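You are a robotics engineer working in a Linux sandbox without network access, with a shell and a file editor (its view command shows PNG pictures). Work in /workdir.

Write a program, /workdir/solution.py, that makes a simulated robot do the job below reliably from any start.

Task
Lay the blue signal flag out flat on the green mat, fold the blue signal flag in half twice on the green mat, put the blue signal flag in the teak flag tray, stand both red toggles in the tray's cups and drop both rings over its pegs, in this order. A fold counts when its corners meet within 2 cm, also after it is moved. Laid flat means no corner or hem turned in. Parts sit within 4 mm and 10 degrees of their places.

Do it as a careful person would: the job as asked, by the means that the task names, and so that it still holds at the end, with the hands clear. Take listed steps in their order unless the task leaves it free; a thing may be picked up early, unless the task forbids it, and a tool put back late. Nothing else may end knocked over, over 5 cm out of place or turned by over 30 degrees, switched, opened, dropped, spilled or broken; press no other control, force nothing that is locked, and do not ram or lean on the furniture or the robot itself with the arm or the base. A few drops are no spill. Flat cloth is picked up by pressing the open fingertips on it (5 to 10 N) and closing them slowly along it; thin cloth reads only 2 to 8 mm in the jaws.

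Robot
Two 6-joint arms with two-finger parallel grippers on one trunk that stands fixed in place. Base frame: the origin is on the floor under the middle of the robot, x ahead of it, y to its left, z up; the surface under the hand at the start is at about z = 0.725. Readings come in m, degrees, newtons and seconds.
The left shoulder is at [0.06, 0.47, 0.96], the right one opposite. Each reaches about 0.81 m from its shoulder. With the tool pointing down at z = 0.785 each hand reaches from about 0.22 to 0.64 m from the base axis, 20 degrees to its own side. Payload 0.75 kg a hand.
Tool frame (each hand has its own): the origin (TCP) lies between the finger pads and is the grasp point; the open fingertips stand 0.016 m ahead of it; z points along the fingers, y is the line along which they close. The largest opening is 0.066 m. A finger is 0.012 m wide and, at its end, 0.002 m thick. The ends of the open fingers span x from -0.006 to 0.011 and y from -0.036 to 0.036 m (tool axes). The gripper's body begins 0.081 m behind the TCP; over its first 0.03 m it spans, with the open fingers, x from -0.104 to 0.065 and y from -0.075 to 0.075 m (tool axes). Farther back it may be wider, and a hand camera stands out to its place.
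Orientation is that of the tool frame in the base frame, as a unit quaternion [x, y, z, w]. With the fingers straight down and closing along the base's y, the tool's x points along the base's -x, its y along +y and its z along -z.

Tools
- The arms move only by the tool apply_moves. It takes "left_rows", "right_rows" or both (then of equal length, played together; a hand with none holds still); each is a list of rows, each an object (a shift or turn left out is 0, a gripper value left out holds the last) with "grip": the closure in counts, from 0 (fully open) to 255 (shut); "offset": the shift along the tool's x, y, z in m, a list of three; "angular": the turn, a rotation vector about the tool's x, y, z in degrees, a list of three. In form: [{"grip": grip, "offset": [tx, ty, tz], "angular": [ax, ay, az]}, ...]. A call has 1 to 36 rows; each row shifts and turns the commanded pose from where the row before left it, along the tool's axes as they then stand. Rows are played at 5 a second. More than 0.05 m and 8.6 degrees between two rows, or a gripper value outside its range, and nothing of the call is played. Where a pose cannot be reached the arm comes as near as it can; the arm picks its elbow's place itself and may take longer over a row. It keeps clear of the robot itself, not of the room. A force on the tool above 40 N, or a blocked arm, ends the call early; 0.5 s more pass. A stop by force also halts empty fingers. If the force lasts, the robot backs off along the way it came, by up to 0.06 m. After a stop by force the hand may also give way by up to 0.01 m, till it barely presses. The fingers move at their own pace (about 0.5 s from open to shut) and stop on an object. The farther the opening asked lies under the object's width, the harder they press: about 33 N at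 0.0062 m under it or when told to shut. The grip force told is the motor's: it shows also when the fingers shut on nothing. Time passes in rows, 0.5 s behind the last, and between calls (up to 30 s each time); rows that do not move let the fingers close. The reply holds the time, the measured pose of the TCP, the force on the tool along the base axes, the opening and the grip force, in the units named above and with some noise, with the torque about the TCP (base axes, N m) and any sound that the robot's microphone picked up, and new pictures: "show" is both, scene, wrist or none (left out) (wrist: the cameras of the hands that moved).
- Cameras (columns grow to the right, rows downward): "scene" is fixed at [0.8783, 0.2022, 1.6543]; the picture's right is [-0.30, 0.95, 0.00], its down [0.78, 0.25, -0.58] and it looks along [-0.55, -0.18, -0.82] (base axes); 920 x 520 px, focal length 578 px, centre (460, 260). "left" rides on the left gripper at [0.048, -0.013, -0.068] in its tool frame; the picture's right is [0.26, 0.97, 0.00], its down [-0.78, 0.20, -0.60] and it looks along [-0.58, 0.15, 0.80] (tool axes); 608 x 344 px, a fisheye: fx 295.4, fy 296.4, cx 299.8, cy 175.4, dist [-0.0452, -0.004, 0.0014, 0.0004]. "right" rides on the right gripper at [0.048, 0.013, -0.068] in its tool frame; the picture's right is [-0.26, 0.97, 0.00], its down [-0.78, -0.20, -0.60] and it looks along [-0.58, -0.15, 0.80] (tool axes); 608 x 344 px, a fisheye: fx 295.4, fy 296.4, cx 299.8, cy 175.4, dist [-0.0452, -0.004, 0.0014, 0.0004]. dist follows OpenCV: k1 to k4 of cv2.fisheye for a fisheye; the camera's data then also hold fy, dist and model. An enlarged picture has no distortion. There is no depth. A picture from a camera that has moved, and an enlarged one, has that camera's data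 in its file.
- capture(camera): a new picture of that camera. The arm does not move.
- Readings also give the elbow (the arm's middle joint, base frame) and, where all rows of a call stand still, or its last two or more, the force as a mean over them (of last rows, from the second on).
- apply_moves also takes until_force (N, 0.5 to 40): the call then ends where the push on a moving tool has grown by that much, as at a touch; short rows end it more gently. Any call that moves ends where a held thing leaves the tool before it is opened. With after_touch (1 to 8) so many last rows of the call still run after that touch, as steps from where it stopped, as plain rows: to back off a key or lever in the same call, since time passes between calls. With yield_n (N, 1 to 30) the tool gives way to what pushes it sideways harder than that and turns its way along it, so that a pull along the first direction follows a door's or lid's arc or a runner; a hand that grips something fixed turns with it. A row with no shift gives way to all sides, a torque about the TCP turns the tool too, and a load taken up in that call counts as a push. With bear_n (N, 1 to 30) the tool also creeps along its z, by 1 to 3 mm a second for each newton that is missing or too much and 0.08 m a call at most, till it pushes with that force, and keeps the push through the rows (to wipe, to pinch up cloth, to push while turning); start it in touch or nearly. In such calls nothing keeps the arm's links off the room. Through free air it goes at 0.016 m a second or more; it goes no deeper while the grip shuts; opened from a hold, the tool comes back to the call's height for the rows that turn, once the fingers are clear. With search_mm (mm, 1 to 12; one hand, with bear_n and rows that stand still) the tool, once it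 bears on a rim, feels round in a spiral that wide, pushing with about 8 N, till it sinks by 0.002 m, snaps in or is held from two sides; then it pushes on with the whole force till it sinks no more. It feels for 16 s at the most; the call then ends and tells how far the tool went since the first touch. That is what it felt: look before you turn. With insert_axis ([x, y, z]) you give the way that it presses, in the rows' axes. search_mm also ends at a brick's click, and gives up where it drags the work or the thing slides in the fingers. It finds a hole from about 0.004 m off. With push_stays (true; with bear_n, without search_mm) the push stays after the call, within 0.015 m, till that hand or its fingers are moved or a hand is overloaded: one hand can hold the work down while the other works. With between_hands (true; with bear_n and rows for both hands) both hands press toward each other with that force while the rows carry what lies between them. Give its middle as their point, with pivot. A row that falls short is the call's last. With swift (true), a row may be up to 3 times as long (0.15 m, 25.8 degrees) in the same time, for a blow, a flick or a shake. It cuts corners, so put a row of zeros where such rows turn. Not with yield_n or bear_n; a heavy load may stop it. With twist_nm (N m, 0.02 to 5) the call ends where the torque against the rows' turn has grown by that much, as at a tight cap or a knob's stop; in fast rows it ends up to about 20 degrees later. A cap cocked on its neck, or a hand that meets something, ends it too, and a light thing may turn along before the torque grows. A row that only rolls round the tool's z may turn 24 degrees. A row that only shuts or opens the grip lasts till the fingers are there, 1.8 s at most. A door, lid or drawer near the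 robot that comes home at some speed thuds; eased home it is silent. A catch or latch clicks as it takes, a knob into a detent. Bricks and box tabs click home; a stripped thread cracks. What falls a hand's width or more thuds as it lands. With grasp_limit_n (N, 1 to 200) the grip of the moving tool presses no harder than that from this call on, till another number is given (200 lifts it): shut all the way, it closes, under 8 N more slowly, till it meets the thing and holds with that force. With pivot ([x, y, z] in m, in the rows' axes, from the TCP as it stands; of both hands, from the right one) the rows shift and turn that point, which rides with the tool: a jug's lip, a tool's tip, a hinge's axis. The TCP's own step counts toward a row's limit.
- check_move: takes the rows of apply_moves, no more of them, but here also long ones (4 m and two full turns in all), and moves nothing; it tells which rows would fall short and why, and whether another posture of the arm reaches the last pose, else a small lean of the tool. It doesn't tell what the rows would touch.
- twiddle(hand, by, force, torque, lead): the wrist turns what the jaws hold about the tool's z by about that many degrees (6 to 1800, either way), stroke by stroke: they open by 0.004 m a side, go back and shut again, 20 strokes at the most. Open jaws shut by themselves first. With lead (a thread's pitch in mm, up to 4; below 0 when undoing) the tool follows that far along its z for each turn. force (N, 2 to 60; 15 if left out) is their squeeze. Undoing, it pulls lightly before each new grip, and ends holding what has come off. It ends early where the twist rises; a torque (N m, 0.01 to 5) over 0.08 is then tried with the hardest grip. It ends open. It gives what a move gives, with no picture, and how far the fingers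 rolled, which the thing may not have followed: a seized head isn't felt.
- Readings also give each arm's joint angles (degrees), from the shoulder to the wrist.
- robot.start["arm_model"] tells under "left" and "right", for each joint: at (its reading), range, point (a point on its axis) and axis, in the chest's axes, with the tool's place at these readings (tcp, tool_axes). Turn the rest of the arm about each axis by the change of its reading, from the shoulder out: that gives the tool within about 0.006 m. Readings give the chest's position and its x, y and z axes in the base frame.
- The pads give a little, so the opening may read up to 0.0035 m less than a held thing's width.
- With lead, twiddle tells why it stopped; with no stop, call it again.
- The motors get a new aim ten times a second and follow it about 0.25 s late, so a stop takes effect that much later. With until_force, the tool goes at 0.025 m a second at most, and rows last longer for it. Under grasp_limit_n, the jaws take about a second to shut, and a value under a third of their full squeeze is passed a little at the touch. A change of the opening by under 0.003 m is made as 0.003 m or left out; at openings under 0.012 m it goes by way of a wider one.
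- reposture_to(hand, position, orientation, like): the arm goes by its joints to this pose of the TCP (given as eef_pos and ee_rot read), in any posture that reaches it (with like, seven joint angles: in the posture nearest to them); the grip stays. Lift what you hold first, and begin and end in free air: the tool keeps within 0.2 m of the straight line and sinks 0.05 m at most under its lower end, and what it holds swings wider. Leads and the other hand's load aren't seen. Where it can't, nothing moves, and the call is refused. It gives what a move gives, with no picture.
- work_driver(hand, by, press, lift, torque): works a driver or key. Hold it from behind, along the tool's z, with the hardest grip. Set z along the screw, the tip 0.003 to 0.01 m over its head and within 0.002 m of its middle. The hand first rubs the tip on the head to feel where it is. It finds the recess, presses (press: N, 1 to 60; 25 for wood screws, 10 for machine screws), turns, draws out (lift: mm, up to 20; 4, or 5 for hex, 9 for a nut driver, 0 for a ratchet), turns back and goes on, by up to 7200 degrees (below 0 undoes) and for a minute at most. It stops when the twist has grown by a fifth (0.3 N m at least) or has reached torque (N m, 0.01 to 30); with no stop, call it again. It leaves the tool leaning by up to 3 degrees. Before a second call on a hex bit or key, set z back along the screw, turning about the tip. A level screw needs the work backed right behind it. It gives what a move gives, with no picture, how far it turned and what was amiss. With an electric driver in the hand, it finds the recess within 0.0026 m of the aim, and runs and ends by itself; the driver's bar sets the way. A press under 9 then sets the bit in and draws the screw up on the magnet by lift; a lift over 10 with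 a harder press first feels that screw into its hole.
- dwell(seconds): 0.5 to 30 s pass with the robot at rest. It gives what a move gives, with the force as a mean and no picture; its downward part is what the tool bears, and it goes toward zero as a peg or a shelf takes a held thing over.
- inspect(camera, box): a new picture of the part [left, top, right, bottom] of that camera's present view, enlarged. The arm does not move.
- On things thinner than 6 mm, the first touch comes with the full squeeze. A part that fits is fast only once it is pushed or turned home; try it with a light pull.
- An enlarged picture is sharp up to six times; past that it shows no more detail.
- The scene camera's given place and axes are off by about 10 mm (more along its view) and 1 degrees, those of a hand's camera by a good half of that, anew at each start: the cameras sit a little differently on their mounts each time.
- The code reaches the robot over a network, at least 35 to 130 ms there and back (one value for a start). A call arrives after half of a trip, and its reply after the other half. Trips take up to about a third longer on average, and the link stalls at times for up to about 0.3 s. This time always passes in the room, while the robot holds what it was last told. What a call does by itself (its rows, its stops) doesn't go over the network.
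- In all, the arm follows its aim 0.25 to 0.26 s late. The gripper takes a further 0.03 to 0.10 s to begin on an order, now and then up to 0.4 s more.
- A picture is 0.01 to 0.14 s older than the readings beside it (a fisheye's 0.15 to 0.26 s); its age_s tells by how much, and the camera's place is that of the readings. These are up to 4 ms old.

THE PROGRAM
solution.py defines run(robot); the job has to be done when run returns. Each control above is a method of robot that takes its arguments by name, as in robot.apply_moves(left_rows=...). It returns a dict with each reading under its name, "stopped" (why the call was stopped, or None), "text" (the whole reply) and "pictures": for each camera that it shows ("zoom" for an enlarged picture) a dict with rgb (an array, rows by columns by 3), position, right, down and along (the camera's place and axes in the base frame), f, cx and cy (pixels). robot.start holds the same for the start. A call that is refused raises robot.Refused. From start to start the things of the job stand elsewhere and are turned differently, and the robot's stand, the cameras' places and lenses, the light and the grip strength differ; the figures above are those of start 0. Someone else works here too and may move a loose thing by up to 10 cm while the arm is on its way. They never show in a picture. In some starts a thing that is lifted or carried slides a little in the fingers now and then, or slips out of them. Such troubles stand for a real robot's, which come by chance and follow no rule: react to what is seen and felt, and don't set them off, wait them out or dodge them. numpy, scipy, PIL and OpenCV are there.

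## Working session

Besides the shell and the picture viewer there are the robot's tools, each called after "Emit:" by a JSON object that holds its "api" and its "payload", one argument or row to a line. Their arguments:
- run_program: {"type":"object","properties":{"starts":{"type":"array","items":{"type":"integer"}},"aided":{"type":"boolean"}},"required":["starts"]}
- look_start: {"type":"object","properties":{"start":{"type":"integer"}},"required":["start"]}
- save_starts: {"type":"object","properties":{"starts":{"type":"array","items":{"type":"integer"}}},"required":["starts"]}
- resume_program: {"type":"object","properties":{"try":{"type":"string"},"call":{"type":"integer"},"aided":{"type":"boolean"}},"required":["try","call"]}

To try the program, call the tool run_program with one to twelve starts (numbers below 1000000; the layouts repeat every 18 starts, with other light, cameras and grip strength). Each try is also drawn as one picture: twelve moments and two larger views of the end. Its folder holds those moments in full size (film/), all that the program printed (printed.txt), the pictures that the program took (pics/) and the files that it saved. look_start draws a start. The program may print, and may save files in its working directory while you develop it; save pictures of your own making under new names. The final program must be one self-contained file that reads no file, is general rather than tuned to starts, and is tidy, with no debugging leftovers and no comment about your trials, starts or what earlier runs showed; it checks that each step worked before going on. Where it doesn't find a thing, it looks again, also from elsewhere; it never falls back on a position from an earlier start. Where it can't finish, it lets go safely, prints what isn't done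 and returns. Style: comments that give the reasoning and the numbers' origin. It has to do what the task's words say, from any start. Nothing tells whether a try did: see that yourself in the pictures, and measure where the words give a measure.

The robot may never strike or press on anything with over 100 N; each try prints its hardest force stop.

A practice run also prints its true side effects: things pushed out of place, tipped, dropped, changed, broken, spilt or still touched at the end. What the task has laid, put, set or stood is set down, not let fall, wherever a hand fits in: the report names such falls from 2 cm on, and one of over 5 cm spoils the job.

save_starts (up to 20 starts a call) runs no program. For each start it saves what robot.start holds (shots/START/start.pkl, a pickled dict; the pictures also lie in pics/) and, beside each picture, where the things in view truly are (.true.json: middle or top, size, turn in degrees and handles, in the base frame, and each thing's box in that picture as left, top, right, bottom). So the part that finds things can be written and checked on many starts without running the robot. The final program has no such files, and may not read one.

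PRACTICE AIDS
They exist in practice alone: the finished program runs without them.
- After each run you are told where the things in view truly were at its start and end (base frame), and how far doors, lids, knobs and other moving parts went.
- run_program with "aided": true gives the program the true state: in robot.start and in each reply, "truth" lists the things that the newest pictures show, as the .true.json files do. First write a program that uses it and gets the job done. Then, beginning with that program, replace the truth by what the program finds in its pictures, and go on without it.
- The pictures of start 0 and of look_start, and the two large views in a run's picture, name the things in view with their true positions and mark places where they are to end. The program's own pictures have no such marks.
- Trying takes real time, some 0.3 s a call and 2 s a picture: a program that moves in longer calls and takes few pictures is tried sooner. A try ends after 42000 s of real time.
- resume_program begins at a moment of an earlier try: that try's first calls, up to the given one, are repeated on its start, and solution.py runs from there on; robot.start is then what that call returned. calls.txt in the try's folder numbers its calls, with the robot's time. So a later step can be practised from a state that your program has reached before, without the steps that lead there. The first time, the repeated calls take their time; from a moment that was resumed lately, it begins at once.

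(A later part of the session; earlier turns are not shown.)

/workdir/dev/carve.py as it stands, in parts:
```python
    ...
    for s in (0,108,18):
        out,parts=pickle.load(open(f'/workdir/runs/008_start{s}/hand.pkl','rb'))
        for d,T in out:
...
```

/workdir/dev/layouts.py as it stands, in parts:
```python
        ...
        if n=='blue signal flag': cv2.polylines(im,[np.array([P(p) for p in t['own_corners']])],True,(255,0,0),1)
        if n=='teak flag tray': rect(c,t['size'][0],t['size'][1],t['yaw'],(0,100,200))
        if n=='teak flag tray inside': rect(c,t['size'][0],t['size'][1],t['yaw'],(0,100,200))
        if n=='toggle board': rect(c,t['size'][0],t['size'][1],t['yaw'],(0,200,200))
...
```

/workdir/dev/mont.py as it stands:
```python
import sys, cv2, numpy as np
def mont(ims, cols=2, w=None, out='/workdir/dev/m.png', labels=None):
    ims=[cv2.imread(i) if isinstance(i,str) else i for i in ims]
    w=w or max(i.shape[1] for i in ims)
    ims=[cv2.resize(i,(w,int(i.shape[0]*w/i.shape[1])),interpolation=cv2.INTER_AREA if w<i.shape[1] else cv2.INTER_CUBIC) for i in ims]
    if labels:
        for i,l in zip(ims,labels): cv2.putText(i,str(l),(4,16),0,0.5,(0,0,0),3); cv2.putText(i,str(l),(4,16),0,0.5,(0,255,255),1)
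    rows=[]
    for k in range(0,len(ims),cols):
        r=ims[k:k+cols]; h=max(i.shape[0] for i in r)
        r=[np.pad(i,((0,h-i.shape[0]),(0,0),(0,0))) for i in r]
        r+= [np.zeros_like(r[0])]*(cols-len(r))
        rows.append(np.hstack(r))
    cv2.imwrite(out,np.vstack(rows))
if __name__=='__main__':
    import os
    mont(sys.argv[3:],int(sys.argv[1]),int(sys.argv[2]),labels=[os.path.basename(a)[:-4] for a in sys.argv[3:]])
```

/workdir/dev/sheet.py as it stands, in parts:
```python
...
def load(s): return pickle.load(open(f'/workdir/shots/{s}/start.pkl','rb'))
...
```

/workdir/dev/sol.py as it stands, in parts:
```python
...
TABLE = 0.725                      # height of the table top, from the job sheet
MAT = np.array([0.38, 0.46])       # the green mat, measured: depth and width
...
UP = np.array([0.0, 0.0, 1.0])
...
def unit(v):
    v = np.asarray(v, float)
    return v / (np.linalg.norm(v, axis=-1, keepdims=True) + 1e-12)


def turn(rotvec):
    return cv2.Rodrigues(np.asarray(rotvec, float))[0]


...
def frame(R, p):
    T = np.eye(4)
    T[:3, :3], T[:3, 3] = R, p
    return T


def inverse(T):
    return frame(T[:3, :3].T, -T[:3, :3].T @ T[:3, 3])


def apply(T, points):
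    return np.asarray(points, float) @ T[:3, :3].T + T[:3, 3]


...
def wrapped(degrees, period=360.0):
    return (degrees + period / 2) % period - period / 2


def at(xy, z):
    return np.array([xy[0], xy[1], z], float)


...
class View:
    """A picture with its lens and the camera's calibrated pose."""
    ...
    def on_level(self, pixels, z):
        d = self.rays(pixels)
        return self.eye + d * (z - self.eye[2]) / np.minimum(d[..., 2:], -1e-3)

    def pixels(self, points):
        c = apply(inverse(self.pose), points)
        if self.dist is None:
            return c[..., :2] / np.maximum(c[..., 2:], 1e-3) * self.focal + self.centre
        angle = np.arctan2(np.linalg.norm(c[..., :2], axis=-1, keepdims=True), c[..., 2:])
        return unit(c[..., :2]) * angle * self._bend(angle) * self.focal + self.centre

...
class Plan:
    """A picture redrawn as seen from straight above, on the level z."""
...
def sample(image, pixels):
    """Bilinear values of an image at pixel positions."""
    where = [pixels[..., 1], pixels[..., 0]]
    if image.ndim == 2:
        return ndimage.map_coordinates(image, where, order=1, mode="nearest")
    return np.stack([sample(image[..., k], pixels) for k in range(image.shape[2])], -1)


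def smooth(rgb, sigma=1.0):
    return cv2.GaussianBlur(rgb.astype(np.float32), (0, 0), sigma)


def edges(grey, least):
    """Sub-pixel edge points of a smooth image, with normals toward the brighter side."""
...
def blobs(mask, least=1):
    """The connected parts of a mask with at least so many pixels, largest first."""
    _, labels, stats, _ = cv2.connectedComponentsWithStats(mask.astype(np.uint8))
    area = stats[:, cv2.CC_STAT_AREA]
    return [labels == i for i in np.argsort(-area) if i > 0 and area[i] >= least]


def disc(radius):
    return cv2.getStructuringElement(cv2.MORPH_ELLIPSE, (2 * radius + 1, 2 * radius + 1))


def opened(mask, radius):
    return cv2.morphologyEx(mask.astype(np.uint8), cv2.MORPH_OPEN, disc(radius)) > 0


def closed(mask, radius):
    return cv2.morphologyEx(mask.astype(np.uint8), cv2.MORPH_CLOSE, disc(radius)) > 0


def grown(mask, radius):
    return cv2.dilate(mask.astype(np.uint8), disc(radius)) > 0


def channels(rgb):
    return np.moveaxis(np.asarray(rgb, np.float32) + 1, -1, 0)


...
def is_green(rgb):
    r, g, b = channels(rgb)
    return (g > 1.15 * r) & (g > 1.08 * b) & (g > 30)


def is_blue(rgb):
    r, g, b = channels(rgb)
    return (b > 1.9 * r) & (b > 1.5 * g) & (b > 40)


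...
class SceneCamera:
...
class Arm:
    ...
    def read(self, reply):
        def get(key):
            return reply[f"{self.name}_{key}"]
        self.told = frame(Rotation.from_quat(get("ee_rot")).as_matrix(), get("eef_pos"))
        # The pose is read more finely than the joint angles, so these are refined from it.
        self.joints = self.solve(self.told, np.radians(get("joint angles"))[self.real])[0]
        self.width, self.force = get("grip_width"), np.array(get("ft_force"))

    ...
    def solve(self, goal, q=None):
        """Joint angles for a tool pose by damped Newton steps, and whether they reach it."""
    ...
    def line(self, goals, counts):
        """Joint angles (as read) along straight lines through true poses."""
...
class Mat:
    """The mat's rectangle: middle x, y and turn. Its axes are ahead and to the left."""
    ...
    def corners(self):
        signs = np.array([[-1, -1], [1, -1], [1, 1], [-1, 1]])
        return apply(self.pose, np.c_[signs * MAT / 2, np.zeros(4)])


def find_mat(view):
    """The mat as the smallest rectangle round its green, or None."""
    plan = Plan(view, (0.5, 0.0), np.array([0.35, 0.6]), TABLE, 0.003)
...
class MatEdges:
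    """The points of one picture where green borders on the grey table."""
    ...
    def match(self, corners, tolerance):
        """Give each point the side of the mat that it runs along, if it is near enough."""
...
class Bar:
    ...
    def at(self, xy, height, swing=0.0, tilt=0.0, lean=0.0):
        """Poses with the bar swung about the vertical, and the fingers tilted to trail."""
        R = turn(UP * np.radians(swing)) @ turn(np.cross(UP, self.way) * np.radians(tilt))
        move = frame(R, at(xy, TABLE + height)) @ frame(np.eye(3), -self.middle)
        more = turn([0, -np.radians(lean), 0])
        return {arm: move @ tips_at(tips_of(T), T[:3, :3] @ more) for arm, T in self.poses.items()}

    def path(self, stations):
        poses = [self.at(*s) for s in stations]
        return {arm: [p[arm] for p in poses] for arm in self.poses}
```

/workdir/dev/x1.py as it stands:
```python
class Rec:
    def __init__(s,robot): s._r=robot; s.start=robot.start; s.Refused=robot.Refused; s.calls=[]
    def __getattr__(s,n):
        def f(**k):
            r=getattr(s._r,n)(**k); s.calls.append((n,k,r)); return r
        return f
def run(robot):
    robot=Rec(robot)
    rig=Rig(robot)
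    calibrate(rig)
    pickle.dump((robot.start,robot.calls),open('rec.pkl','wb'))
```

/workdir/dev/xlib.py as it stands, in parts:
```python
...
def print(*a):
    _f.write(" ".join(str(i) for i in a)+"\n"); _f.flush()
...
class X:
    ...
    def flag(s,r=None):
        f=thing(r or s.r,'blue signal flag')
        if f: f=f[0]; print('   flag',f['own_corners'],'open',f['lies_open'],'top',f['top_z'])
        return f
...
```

View /workdir/dev/m.png

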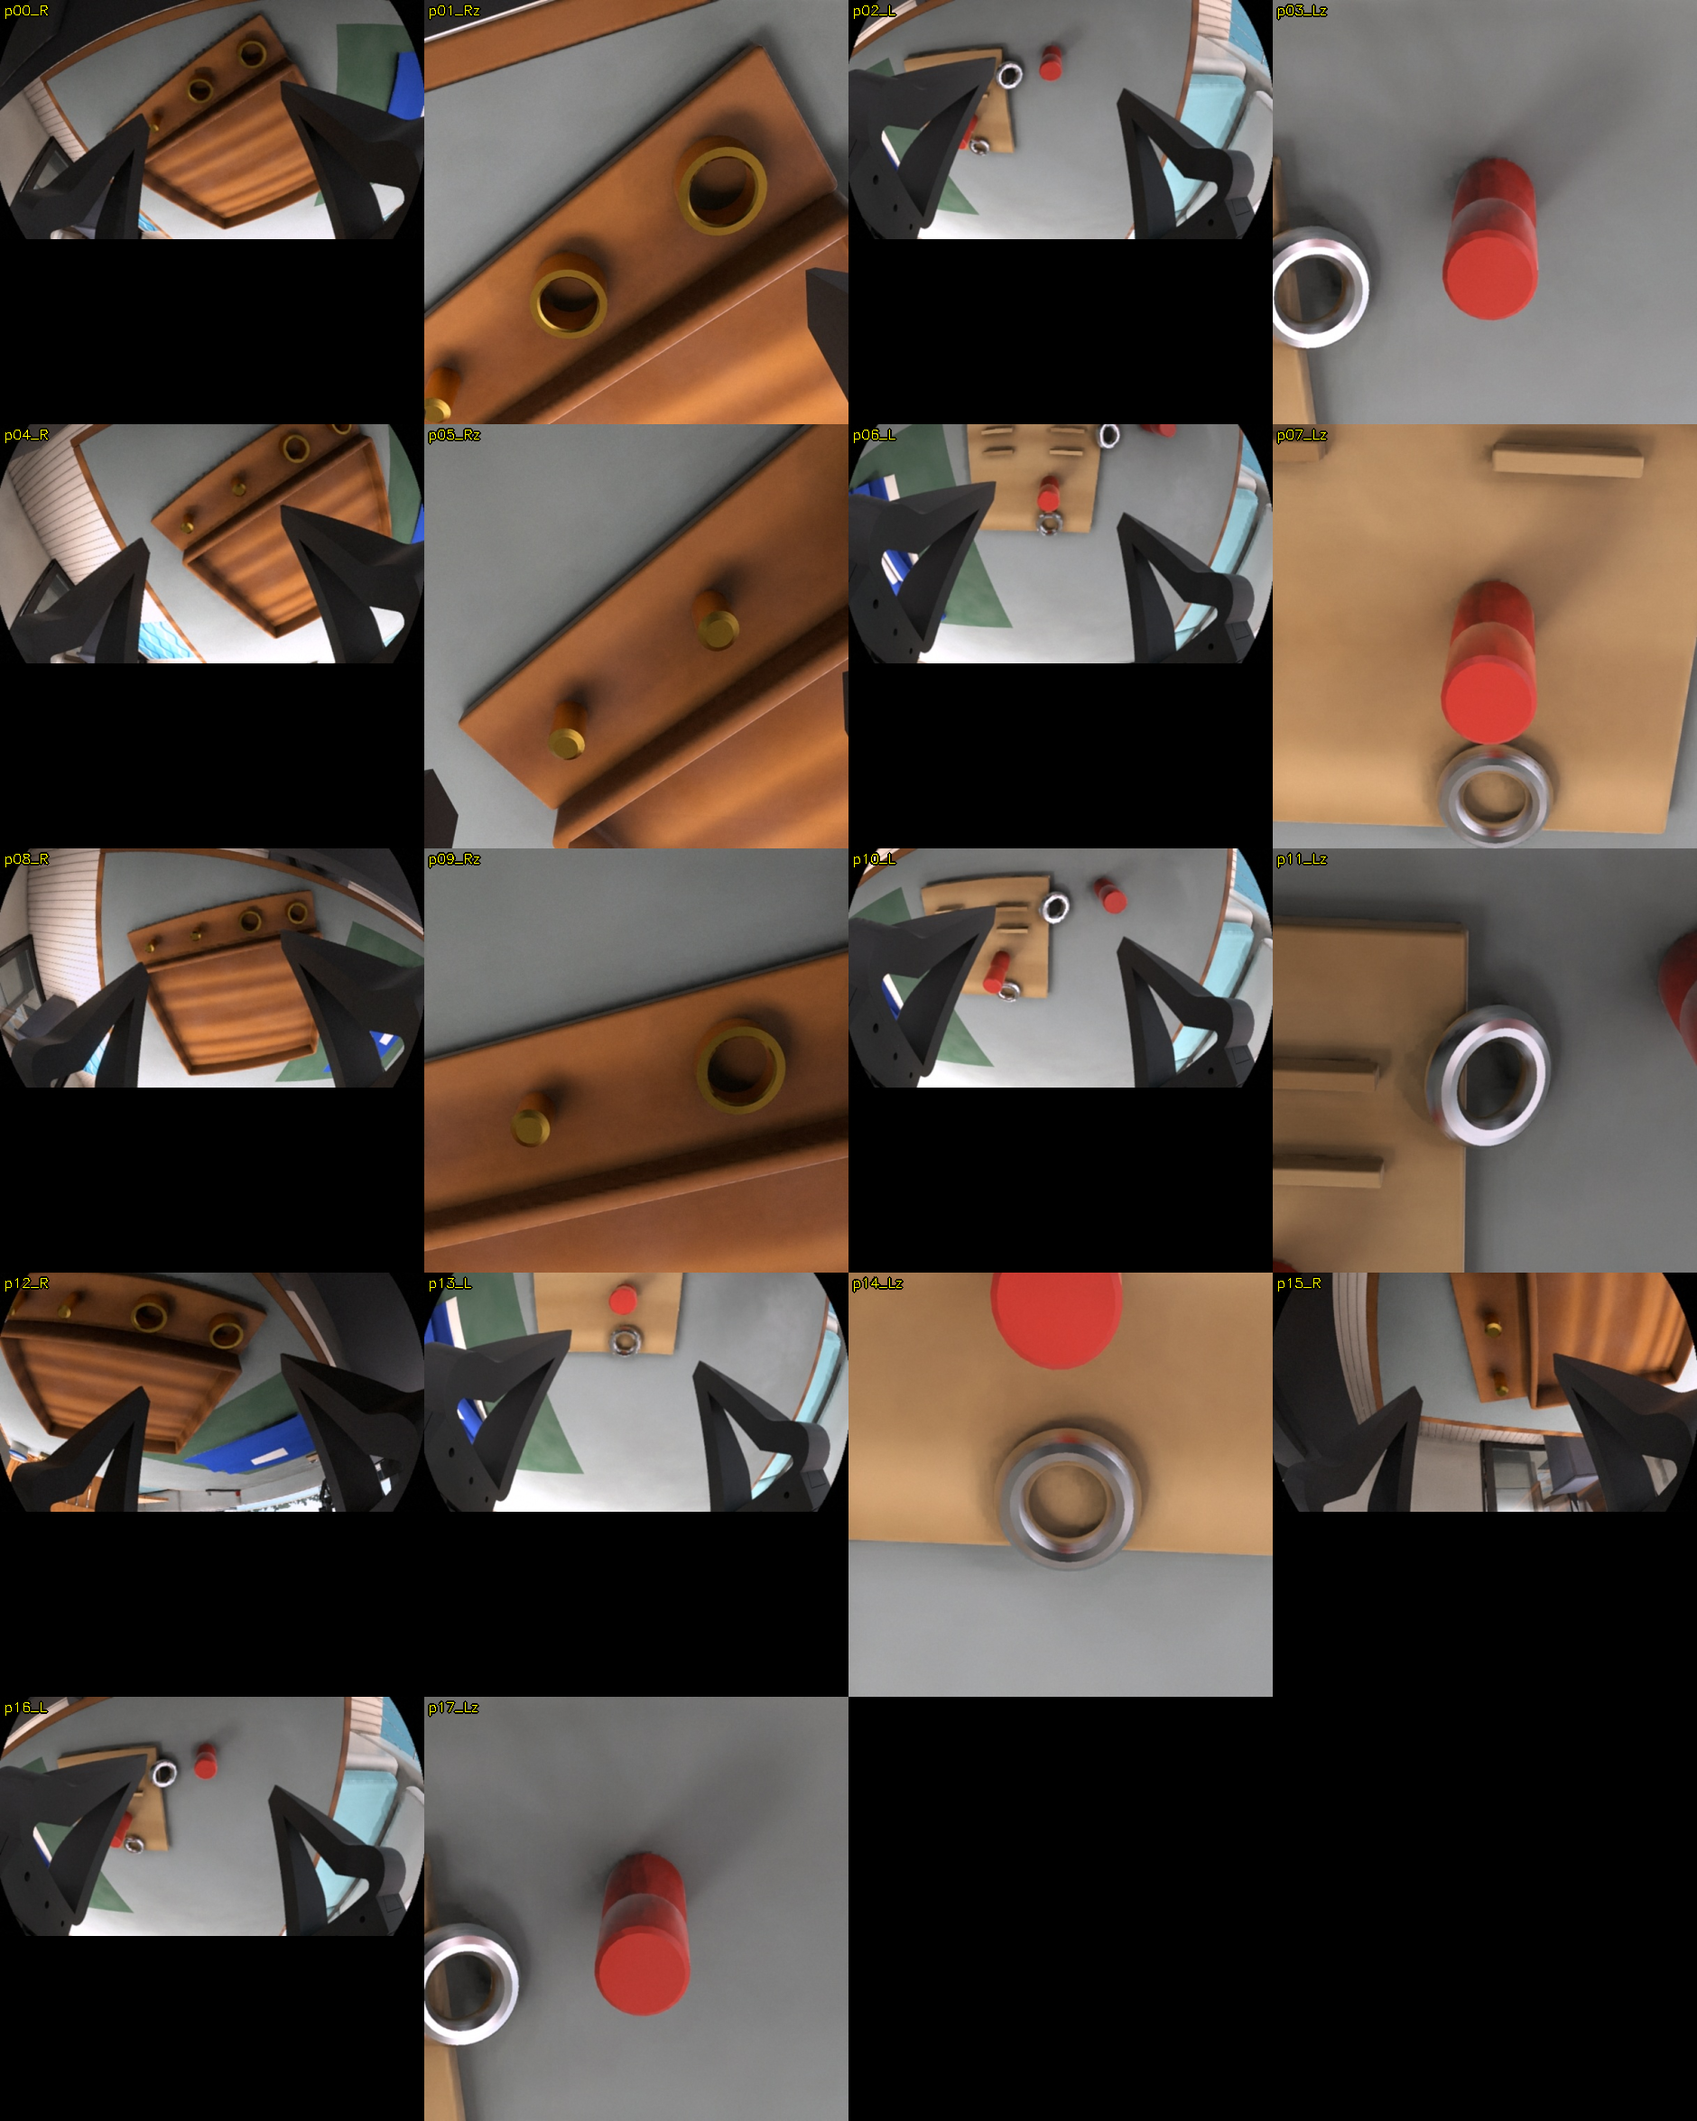

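```bash
cd /workdir && cat > dev/meas.py <<'E'
import sys,pickle,json; sys.path.insert(0,'/workdir/dev'); from carve import *
np.set_printoptions(suppress=True,precision=1,linewidth=200)
def brass(rgb):
    r,g,b=channels(rgb); return (g>0.66*r)&(g<1.05*r)&(b<0.5*g)&(g>35)
T={t['name']:t for t in json.load(open('shots/0/pics/000_scene.true.json'))['things']}
tr=T['teak flag tray']; print(tr, T['teak flag tray inside'])
ims=[]
for s in (0,108,18):
    out,parts=pickle.load(open(f'runs/008_start{s}/hand.pkl','rb'))
    cal=pickle.load(open(f'runs/008_start{s}/cal.pkl','rb')) if __import__('os').path.exists(f'runs/008_start{s}/cal.pkl') else None
    off=cal['mat'][:2]-[0.415,0.005] if cal else np.array([0.005,0.001])
    F=frame(turn(UP*np.radians(tr['yaw']+90)),at(np.array(tr['centre'][:2])+off,TABLE))
    rays={k:[] for k in range(4)}
    for t,d in parts:
        if t[0]!='R': continue
        v=mk(d); m=brass(smooth(v.rgb,0.7))
        for b in blobs(closed(m,2),25):
            px=np.argwhere(b)[:,::-1]; P=apply(inverse(F),v.on_level(px,TABLE+0.03))
            (cx,cy),r=cv2.minEnclosingCircle((P[:,:2]*1000).astype(np.float32))
            if abs(cx+118)<25 and abs(cy)<120 and 3<r<18:
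                k=int(np.clip((cy+120)//60,0,3)); e=apply(inverse(F),v.eye)*1000; p=np.array([cx,cy,30.]); rays[k].append((e,unit(p-e),r,t))
    for k,R in rays.items():
        R=[x for x in R if (x[2]>11 if k>1 else x[2]<8)]
        A=sum(np.eye(3)-np.outer(d,d) for e,d,r,t in R); b=sum((np.eye(3)-np.outer(d,d))@e for e,d,r,t in R); p=np.linalg.solve(A,b)
        print(s,k,len(R),p,'res',np.array([np.linalg.norm(np.cross(p-e,d)) for e,d,r,t in R]),'r',np.array([r*(e[2]-p[2])/(e[2]-30) for e,d,r,t in R]))
    if s==0:
        for i,z in ((8,0.006),(8,0.032),(1,0.006),(1,0.022)):
            v=mk(parts[i][1]); g=np.stack(np.meshgrid(np.arange(-0.14,0.14,0.0003),np.arange(-0.16,-0.06,0.0003)),-1)
            P=apply(F,np.stack([g[...,1],g[...,0],np.full(g.shape[:2],z)],-1)); p=v.pixels(P).astype(np.float32); im=np.clip(cv2.remap(v.rgb,p[...,0],p[...,1],1)*1.5,0,255).astype(np.uint8)[...,::-1].copy()
            for x in np.arange(-160,-60,10): cv2.line(im,(0,int((x+160)/.3)),(15,int((x+160)/.3)),(0,255,0)); cv2.putText(im,str(x),(16,int((x+160)/.3)+4),0,.35,(0,255,0))
            for y in np.arange(-140,140,10): cv2.line(im,(int((y+140)/.3),0),(int((y+140)/.3),8),(0,255,0)); cv2.putText(im,str(y),(int((y+140)/.3)-10,18),0,.3,(0,255,0))
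            ims.append(im)
cv2.imwrite('dev/m.png',np.vstack([np.hstack(ims[:2]),np.hstack(ims[2:])]))
E
ls runs/008_start0; python3 dev/meas.py
```

```text
cal.pkl
calls.txt
film.png
hand.pkl
log.txt
printed.txt
s01_R.jpg
s02_Rz.jpg
s03_L.jpg
s04_Lz.jpg
s05_R.jpg
s06_Rz.jpg
s07_L.jpg
s08_Lz.jpg
s09_R.jpg
s10_Rz.jpg
s11_L.jpg
s12_Lz.jpg
s13_R.jpg
s14_L.jpg
s15_Lz.jpg
s16_R.jpg
s17_L.jpg
s18_Lz.jpg
s19_hand.jpg
s20_hand.jpg
s21_hand.jpg
s22_hand.jpg
s23_hand.jpg
s24_hand.jpg
s25_hand.jpg
s26_hand.jpg
s27_hand.jpg
s28_hand.jpg
s29_hand.jpg
s30_hand.jpg
solution.py
{'name': 'teak flag tray', 'centre': [0.385, -0.369, 0.741], 'size': [0.25, 0.285, 0.032], 'yaw': -66.0, 'tilt': 0, 'foot_top_z': [0.725, 0.757], 'box': [172, 203, 323, 335]} {'name': 'teak flag tray inside', 'top': [0.408, -0.359, 0.731], 'size': [0.238, 0.223], 'yaw': -66.0}
0 0 5 [-114.8  -92.9   28.4] res [0.6 0.7 0.3 1.6 0.4] r [5.9 6.1 6.2 6.8 5.6]
0 1 8 [-115.2  -32.2   29.3] res [0.5 0.3 0.8 0.7 0.7 0.4 0.5 1. ] r [5.7 5.9 5.6 6.  6.  6.  5.8 5.8]
0 2 6 [-115.5   32.9   24.1] res [0.2 0.3 0.8 0.3 0.5 0.8] r [12.8 13.  13.3 13.5 13.2 13. ]
0 3 5 [-114.3   93.3   22.5] res [1.  0.8 3.1 0.7 0.9] r [13.3 13.3 12.8 13.8 13.4]
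108 0 4 [-114.8  -93.5   28. ] res [0.9 0.3 0.7 0.2] r [6.  5.6 5.5 5.9]
108 1 6 [-115.2  -33.1   27.8] res [1.2 1.2 0.8 0.1 0.7 0.3] r [5.8 5.6 5.7 6.1 5.8 6.1]
108 2 5 [-115.4   32.6   22.4] res [0.6 0.2 0.2 0.  0.7] r [12.7 13.3 12.9 13.1 13. ]
108 3 3 [-116.    93.2   23. ] res [0.7 0.5 0.7] r [13.  13.3 13.3]
18 0 5 [-114.4  -92.8   28.9] res [0.5 0.5 0.6 1.3 0.2] r [6.  6.1 5.5 4.5 5.7]
18 1 8 [-115.   -32.5   29.5] res [0.7 0.3 0.6 0.4 0.2 0.2 0.3 0.2] r [5.7 6.1 5.6 6.  5.9 5.9 5.7 5.8]
18 2 6 [-115.    32.9   23.8] res [0.1 0.4 0.6 0.3 0.1 0.5] r [12.8 13.  13.3 13.1 13.1 12.8]
18 3 4 [-115.6   93.2   24.2] res [0.2 0.3 0.1 0.5] r [12.8 13.  13.6 13.2]
```

View /workdir/dev/m.png

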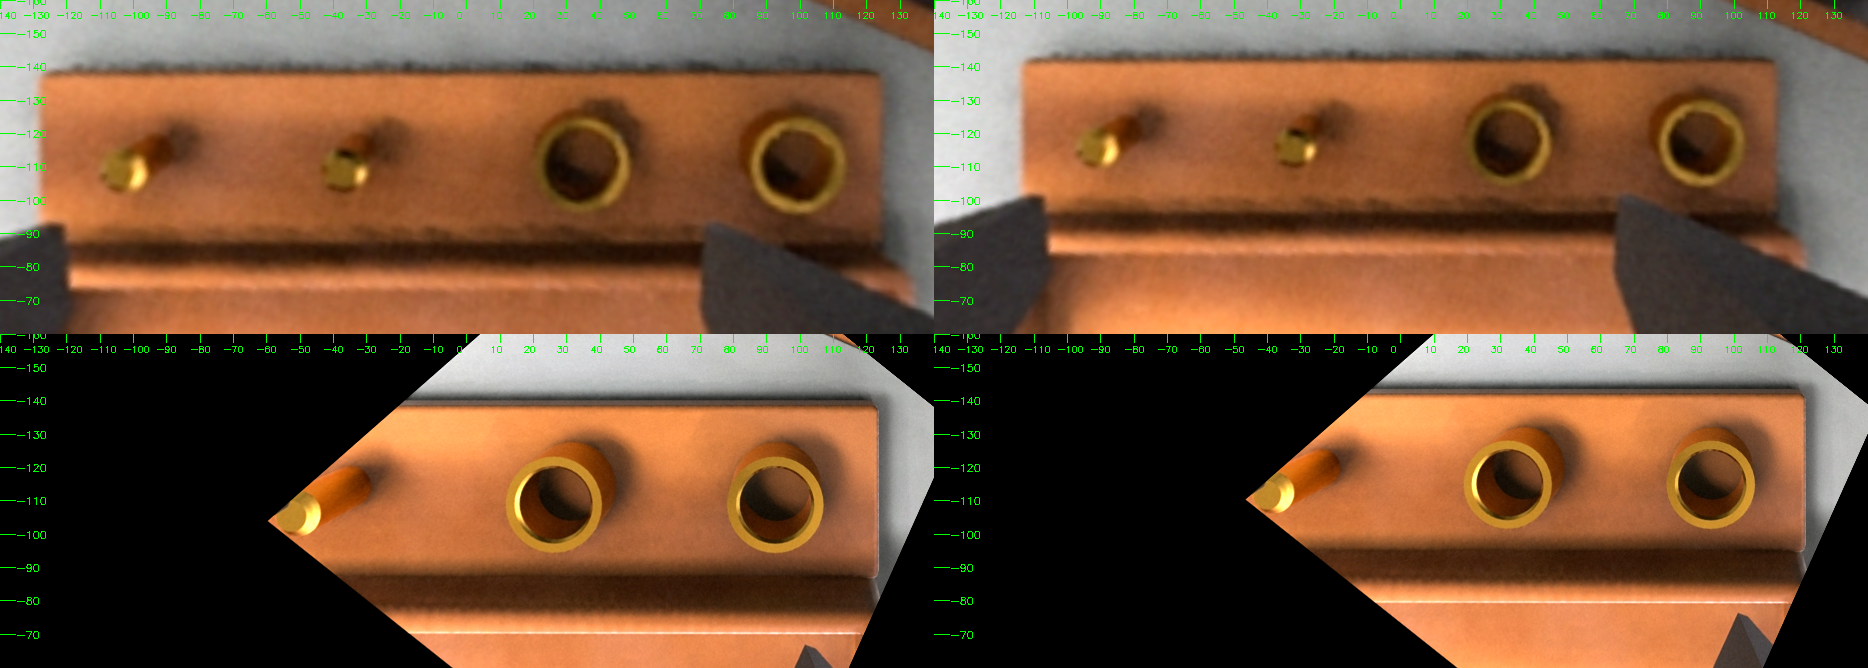

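```bash
cd /workdir && cp -r src src_old && cat > dev/build.py <<'E'
"""build.py [experiment.py ...]: solution.py = src/*.py (+ dev helpers + experiment); without arguments dbg() lines are dropped"""
import sys,glob,re
s='\n\n'.join(open(f).read() for f in sorted(glob.glob('/workdir/src/*.py')))
clean=re.sub(r'(?m)^ *dbg\(.*\n','',s)
open('/workdir/dev/sol.py','w').write(clean)
if len(sys.argv)>1: s+='\n\n'+open('/workdir/dev/devtools.py').read()+'\n\n'+'\n\n'.join(open(f).read() for f in sys.argv[1:])
else: s=clean
open('/workdir/solution.py','w').write(s)
compile(s,'solution.py','exec')
E
cat >> src/10_geom.py <<'E'


def is_wood(rgb):
    r, g, b = channels(rgb)
    return (r > 1.2 * g) & (g > 1.2 * b) & (r > 1.7 * b) & (r > 35)


def is_brass(rgb):
    r, g, b = channels(rgb)
    return (g > 0.66 * r) & (g < 1.05 * r) & (b < 0.5 * g) & (g > 35)
E
cat > src/45_flag_sight.py <<'E'
# ---------------------------------------------------------------- seeing the flag

FLAG = np.array([0.300, 0.378])    # depth and width of the spread flag, measured
HOIST = 0.024                      # width of the white strip along its left hem
# The corners' order: near left, near right, far right, far left.
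DIAGONALS = np.array([[-1, 1, 0], [-1, -1, 0], [1, -1, 0], [1, 1, 0]])


class Border:
    """Where the flag ends in a picture: points on the table, with outward normals.

    White is much like the grey table, so it counts as flag only on a given mat.
    """

    def __init__(self, view, middle, half, step, mat=None):
        plan = Plan(view, middle, half, TABLE + 0.001, step)
        rgb = smooth(plan.rgb)
        cloth, green = is_blue(rgb), is_green(rgb)
        if mat is not None and green.any():
            white = rgb.min(2) > 1.35 * np.median(rgb[green, 1])
            cloth = closed(cloth | white & mat.covers(plan.points, 0.003), 3)
        cloth = sum(blobs(opened(cloth, 1), 3e-4 / step ** 2), np.zeros(cloth.shape))
        p, n = edges(smooth(255 * cloth, 1.5), 20)
        inside, outside = (sample(rgb, p + n * d / step) for d in (0.005, -0.005))
        # Where the black robot lies outside, it only hides the flag.
        free = is_green(outside) | (outside[:, 0] > 0.6 * inside[:, 2])
        self.points = plan.world(p[free]) * [1, 1, 0] + TABLE * UP
        self.normals = np.c_[-n[free], np.zeros(free.sum())]
        self.step = step

    def extreme(self, way):
        return self.points[np.argmax(self.points @ way)] if len(self.points) else None

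    def hem(self, start, along, out, length, within):
        """The hem that runs about so from start, as (point, direction), or None."""
        s, d = (self.points - start) @ along, (self.points - start) @ out
        keep = (self.normals @ out > 0.85) & (s > 0.005) & (s < length) & (np.abs(d) < within)
        s, d = s[keep], d[keep]
        if len(s) < 5:
            return None
        # Of all slopes up to 11 degrees, take the line that has most points within 1.5 mm.
        offsets = np.sort(d - np.linspace(-0.2, 0.2, 21)[:, None] * s)
        votes = np.array([np.searchsorted(o, o + 0.003) - np.arange(len(o)) for o in offsets])
        i, j = np.unravel_index(np.argmax(votes), votes.shape)
        on = np.abs(d - (i - 10) * 0.02 * s - offsets[i, j] - 0.0015) < 0.002
        if on.sum() * self.step < max(0.012, 0.2 * length):
            return None
        s, d = s[on], d[on]
        # A short piece tells little about the slope, which then stays as expected.
        slope = np.mean((s - s.mean()) * d) / (s.var() + 0.008 ** 2)
        return start + (d.mean() - slope * s.mean()) * out, unit(along + slope * out)


class Corner:
    """A corner of the flag, with the directions in which its side hem and cross hem leave it."""

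    def __init__(self, point, along, inward):
        self.point, self.along, self.inward = at(point, TABLE), unit(along), unit(inward)

    def spot(self, along, inward, height=0.0):
        return self.point + along * self.along + inward * self.inward + height * UP

    def seen(self, view, within=0.025, lengths=(0.1, 0.1)):
        """This corner as the picture shows it, where the lines of its hems cross; or None.

        A curled tip misleads, so the lines are better than the tip itself.
        """
        strip = HOIST if self.inward[1] < 0 else 0.0
        border = Border(view, self.spot(0.04, 0.04 + strip), 0.1, 0.0007)
        start = self.spot(0, strip)
        side = border.hem(start, self.along, -self.inward, lengths[0], within)
        cross = border.hem(start, self.inward, -self.along, lengths[1], within)
        if side is None or cross is None:
            return None
        steps = np.linalg.solve(np.c_[side[1], -cross[1]][:2], (cross[0] - side[0])[:2])
        return Corner(side[0] + steps[0] * side[1] - strip * cross[1], side[1], cross[1])

    def upper(self, view):
        """Where an upper layer's corner lies inside this one, as (along, inward), or None.

        The cut edge of a side hem shows as a hairline: pale on blue, and blue on white.
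        """
        step = 0.0002
        s, d = np.meshgrid(np.arange(-0.002, 0.06, step), np.arange(-0.002, 0.022, step))
        points = self.spot(s[..., None], d[..., None], 0.003)
        r, _, b = channels(smooth(sample(view.rgb, view.pixels(points)), 0.8))
        white = self.inward[1] < 0
        tint = (b - r) / b if white else r / b
        ground = cv2.morphologyEx(tint, cv2.MORPH_OPEN, disc(4))
        cloth = (r > 0.75 * np.percentile(r, 75)) if white else (ground < 0.5) & (b > 40)
        hair = (tint - ground > 0.05) & ~grown(~closed(cloth, 4), 4)
        lines = [part & hair for part in blobs(grown(hair, 5))]
        lines = [line for line in lines if np.ptp(s[line]) > 0.008]
        if not lines:
            return None
        line = np.any(lines, axis=0)
        end = line & (s < s[line].min() + 0.001)
        return s[end].min(), d[end].mean()


def corners_from(points):
    """The four corners of a quadrilateral, given as points in the usual order."""
    return [Corner(points[i], points[3 - i] - points[i], points[i ^ 1] - points[i]) for i in range(4)]


def rough_flag(rig, mat):
    """The flag's corners from the scene camera, as its farthest points along the diagonals."""
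    border = Border(rig.look(rig.scene), (0.48, 0.0), np.array([0.29, 0.48]), 0.002, mat)
    if len(border.points) < 100:
        return None
    return corners_from([border.extreme(way) for way in DIAGONALS])
E
cat > src/46_tray_sight.py <<'E'
# ---------------------------------------------------------------- seeing rigid things

class Outline:
    """The rim of a mask in a picture, as points where its rays meet the table."""

    def __init__(self, view, mask, is_ground):
        p, n = edges(smooth(255 * mask, 1.2), 25)
        size = np.array(mask.shape[::-1])
        keep = np.all((p > 5) & (p < size - 6), axis=1) & is_ground(sample(smooth(view.rgb), p - 4 * n))
        self.points = view.on_level(p[keep][::2], TABLE)[:, :2]
        self.eye = view.eye

    def misses(self, body):
        """How far each point lies outside the shadow that a convex body casts from the camera."""
        shadow = self.eye + (body - self.eye) * ((TABLE - self.eye[2]) / (body[:, 2:] - self.eye[2]))
        hull = shadow[cv2.convexHull(shadow[:, :2].astype(np.float32), returnPoints=False)[:, 0], :2]
        normals = unit((np.roll(hull, -1, 0) - hull)[:, ::-1] * [1, -1])
        return (self.points @ normals.T - np.sum(hull * normals, 1)).max(1)


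def fit_body(outlines, body, guess, scales):
    """The numbers for which body(numbers) fits the outlines, and the share of points that agree."""
    def misses(x):
        return np.concatenate([o.misses(body(x)) for o in outlines])
    x = np.array(guess, float)
    if len(misses(x)) < 15:
        return x, 0.0
    for scale in scales:
        x = least_squares(misses, x, loss="cauchy", f_scale=scale, x_scale="jac", max_nfev=25).x
    return x, np.mean(np.abs(misses(x)) < 2 * scales[-1])


def box_corners(low, high):
    return np.array(list(itertools.product(*zip(low, high))), float)


class Tray:
    """The tray's place: middle x, y and turn. Its axes are ahead (away from its ledge) and left.

    All its measures were taken from close pictures.
    """
    BODY = np.vstack([box_corners([-0.0925, -0.125, 0], [0.1425, 0.125, 0.032]),
                      box_corners([-0.1425, -0.123, 0], [-0.0925, 0.123, 0.006])])
    FLOOR = 0.006                  # the top of its floor and of its ledge
    INSIDE = np.array([0.025, 0.0, FLOOR])
    HALF_INSIDE = np.array([0.1115, 0.119])
    CUPS = np.array([[-0.1155, 0.033, 0.022], [-0.1155, 0.093, 0.022]])
    PEGS = np.array([[-0.1155, -0.093, 0.030], [-0.1155, -0.033, 0.030]])

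    def __init__(self, place):
        self.place = np.array(place, float)
        self.pose = frame(turn(UP * self.place[2]), at(self.place, TABLE))
        self.yaw = np.degrees(self.place[2])

    def world(self, points):
        return apply(self.pose, points)

    def seen(self, views):
        """The tray as these pictures show it near this place, or None."""
        def is_ground(rgb):
            return ~is_wood(rgb) & (is_green(rgb) | (rgb.min(-1) > 70))
        outlines = []
        for view in views:
            wood = opened(closed(is_wood(smooth(view.rgb)), 2), 2)
            outline = Outline(view, wood, is_ground)
            near = np.abs(outline.misses(self.world(self.BODY))) < 0.11
            # The table's wooden rim begins at x = 0.21 and at y = -0.59.
            outline.points = outline.points[near & np.all(outline.points > [0.215, -0.58], axis=1)]
            outlines.append(outline)
        place, share = fit_body(outlines, lambda x: Tray(x).world(self.BODY), self.place,
                                (0.03, 0.008, 0.002))
        return Tray(place) if share > 0.45 else None


def wooden_things(view):
    """The plan points of each wooden thing on the table, the largest first."""
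    plan = Plan(view, (0.47, 0.0), np.array([0.28, 0.6]), TABLE + 0.01, 0.003)
    wood = opened(closed(is_wood(smooth(plan.rgb)), 2), 6)
    return [plan.points[part] for part in blobs(wood, 600)]


def rough_tray(view):
    things = wooden_things(view)
    # The tray covers 0.07 m2, four times as much as the board.
    if not things or len(things[0]) * 0.003 ** 2 < 0.027:
        return None
    middle, _, angle = cv2.minAreaRect(things[0][:, :2].astype(np.float32))
    return Tray([*middle, np.radians(wrapped(angle, 90))]).seen([view])
E
python3 - <<'E'
import re
p='/workdir/src/30_calib.py'; s=open(p).read()
s=s.replace('''        return apply(self.pose, np.c_[signs * MAT / 2, np.zeros(4)])
''','''        return apply(self.pose, np.c_[signs * MAT / 2, np.zeros(4)])

    def covers(self, points, margin=0.0):
        return np.all(np.abs(apply(inverse(self.pose), points)[..., :2]) < MAT / 2 - margin, axis=-1)
''')
open(p,'w').write(s)
E
python3 dev/build.py dev/x1.py >/dev/null; cat > dev/t_tray.py <<'E'
import sys,pickle,json,time; sys.path.insert(0,'/workdir/dev'); from carve import *
np.set_printoptions(suppress=True,precision=1,linewidth=200)
ims=[]
for s in range(18):
    st=pickle.load(open(f'shots/{s}/start.pkl','rb')); T={t['name']:t for t in json.load(open(f'shots/{s}/pics/000_scene.true.json'))['things']}
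    cam=SceneCamera(); v=View(st['pictures']['scene'],cam); mat=find_mat(v)
    m=Mat(*T['green mat']['top'][:2],0); e=MatEdges(v)
    def f(x):
        cam.mount=x*np.r_[[.02]*3,[.012]*3]; v.place(); return np.r_[x,e.misses(m.corners)]
    x=np.zeros(6)
    for tol in (.06,.02,.008): f(x); e.match(m.corners,tol); x=least_squares(f,x,loss='soft_l1').x
    f(x); tb=e.table[e.side>=0]; cam.balance=np.median(tb[:,1:2]/tb,axis=0); v=View(st['pictures']['scene'],cam)
    pickle.dump((dict(rgb=v.rgb,focal=v.focal,centre=v.centre,dist=v.dist,pose=v.pose),m.place),open(f'/tmp/scene{s}.pkl','wb'))
    t0=time.time(); tr=rough_tray(v); t=T['teak flag tray']
    class R: 
        scene=None
        def look(self,c): return v
    C=rough_flag(R(),m); W=wooden_things(v)
    print(s,None if tr is None else (((tr.place[:2]-t['centre'][:2])*1000),round(tr.yaw-t['yaw']-90,1)),'flag',((np.array([c.point for c in C])-T['blue signal flag']['own_corners'])[:,:2]*1000).round().astype(int).tolist(),[len(w) for w in W],(W[1][:,1].min()-m.place[1]).round(3) if len(W)>1 else None,round(time.time()-t0,2))
    if s<6: ims.append(np.clip(Plan(v,(0.5,0),np.array([0.35,0.75]),TABLE,0.0015).rgb,0,255).astype(np.uint8)[...,::-1].transpose(1,0,2)[::-1,::-1].copy())
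from mont import mont; mont(ims,2,900)
E
python3 dev/t_tray.py
```

```text
0 (array([-4.4,  0.8]), np.float64(-0.4)) flag [[-15, -42], [16, -2], [-8, 1], [-3, 1]] [8047, 1663] 0.253 0.1
1 (array([-2.5, -0.7]), np.float64(0.1)) flag [[-1, -5], [6, 6], [-8, 1], [-9, 9]] [7483, 650] 0.249 0.08
2 (array([-2.1,  5.2]), np.float64(0.2)) flag [[0, -4], [-2, -2], [-6, 1], [-4, 2]] [8466, 1818] 0.266 0.12
3 (array([-1.9,  0.4]), np.float64(-0.3)) flag [[0, -4], [8, 4], [-4, 1], [-9, 7]] [8068, 1842] 0.246 0.1
4 (array([-2.4, -0.6]), np.float64(-0.0)) flag [[-34, -39], [2, 4], [-6, 1], [-6, 6]] [7967, 1826] 0.255 0.11
5 (array([-1.2, -0.3]), np.float64(-0.3)) flag [[-28, -29], [6, 6], [-2, 5], [-9, 11]] [7173, 1894] 0.258 0.09
6 (array([-3.1,  0.4]), np.float64(-0.1)) flag [[-30, -31], [2, 6], [-6, 1], [-9, 9]] [7409, 1767] 0.258 0.07
7 (array([-1.9, -0.5]), np.float64(0.5)) flag [[0, -5], [1, 3], [-8, 10], [-8, 6]] [7800, 1677] 0.236 0.12
8 (array([-1.1, -0.2]), np.float64(0.4)) flag [[5, 0], [-1, 17], [-1, 7], [-6, 6]] [7299, 1817] 0.261 0.09
9 (array([-2.5, -0.8]), np.float64(-0.2)) flag [[-1, -5], [0, 0], [-6, 1], [-6, 4]] [7982, 1699] 0.257 0.13
10 (array([-1.8,  1.8]), np.float64(0.3)) flag [[-1, -5], [0, 13], [-18, -2], [5, 12]] [8621, 1651] 0.21 0.09
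11 (array([-1.1, -1.4]), np.float64(0.7)) flag [[7, -2], [4, 3], [-8, 0], [-6, 6]] [7726, 1816] 0.257 0.11
12 (array([-1.7,  3.9]), np.float64(-0.2)) flag [[95, -12], [6, -4], [-12, 0], [-5, 1]] [8153, 1657] 0.267 0.1
13 (array([-2.5, -1.9]), np.float64(-0.1)) flag [[-1, -3], [0, -5], [-8, 1], [-4, 2]] [8410, 1620] 0.252 0.12
14 (array([-3.1, -1.4]), np.float64(-0.6)) flag [[3, -1], [2, 2], [-8, 0], [-6, 4]] [8059, 1524] 0.266 0.11
15 (array([-3.7, -2.8]), np.float64(-0.6)) flag [[0, -4], [-2, -6], [-8, 1], [-4, 0]] [8752, 1836] 0.27 0.1
16 (array([-3.2, -0.1]), np.float64(-0.0)) flag [[-27, -31], [-2, 2], [-6, 1], [-4, 4]] [8240, 1601] 0.261 0.09
17 (array([-2.1, -2.6]), np.float64(-0.6)) flag [[2, -2], [-4, 5], [-10, 0], [-5, 1]] [8514, 1665] 0.237 0.07
```

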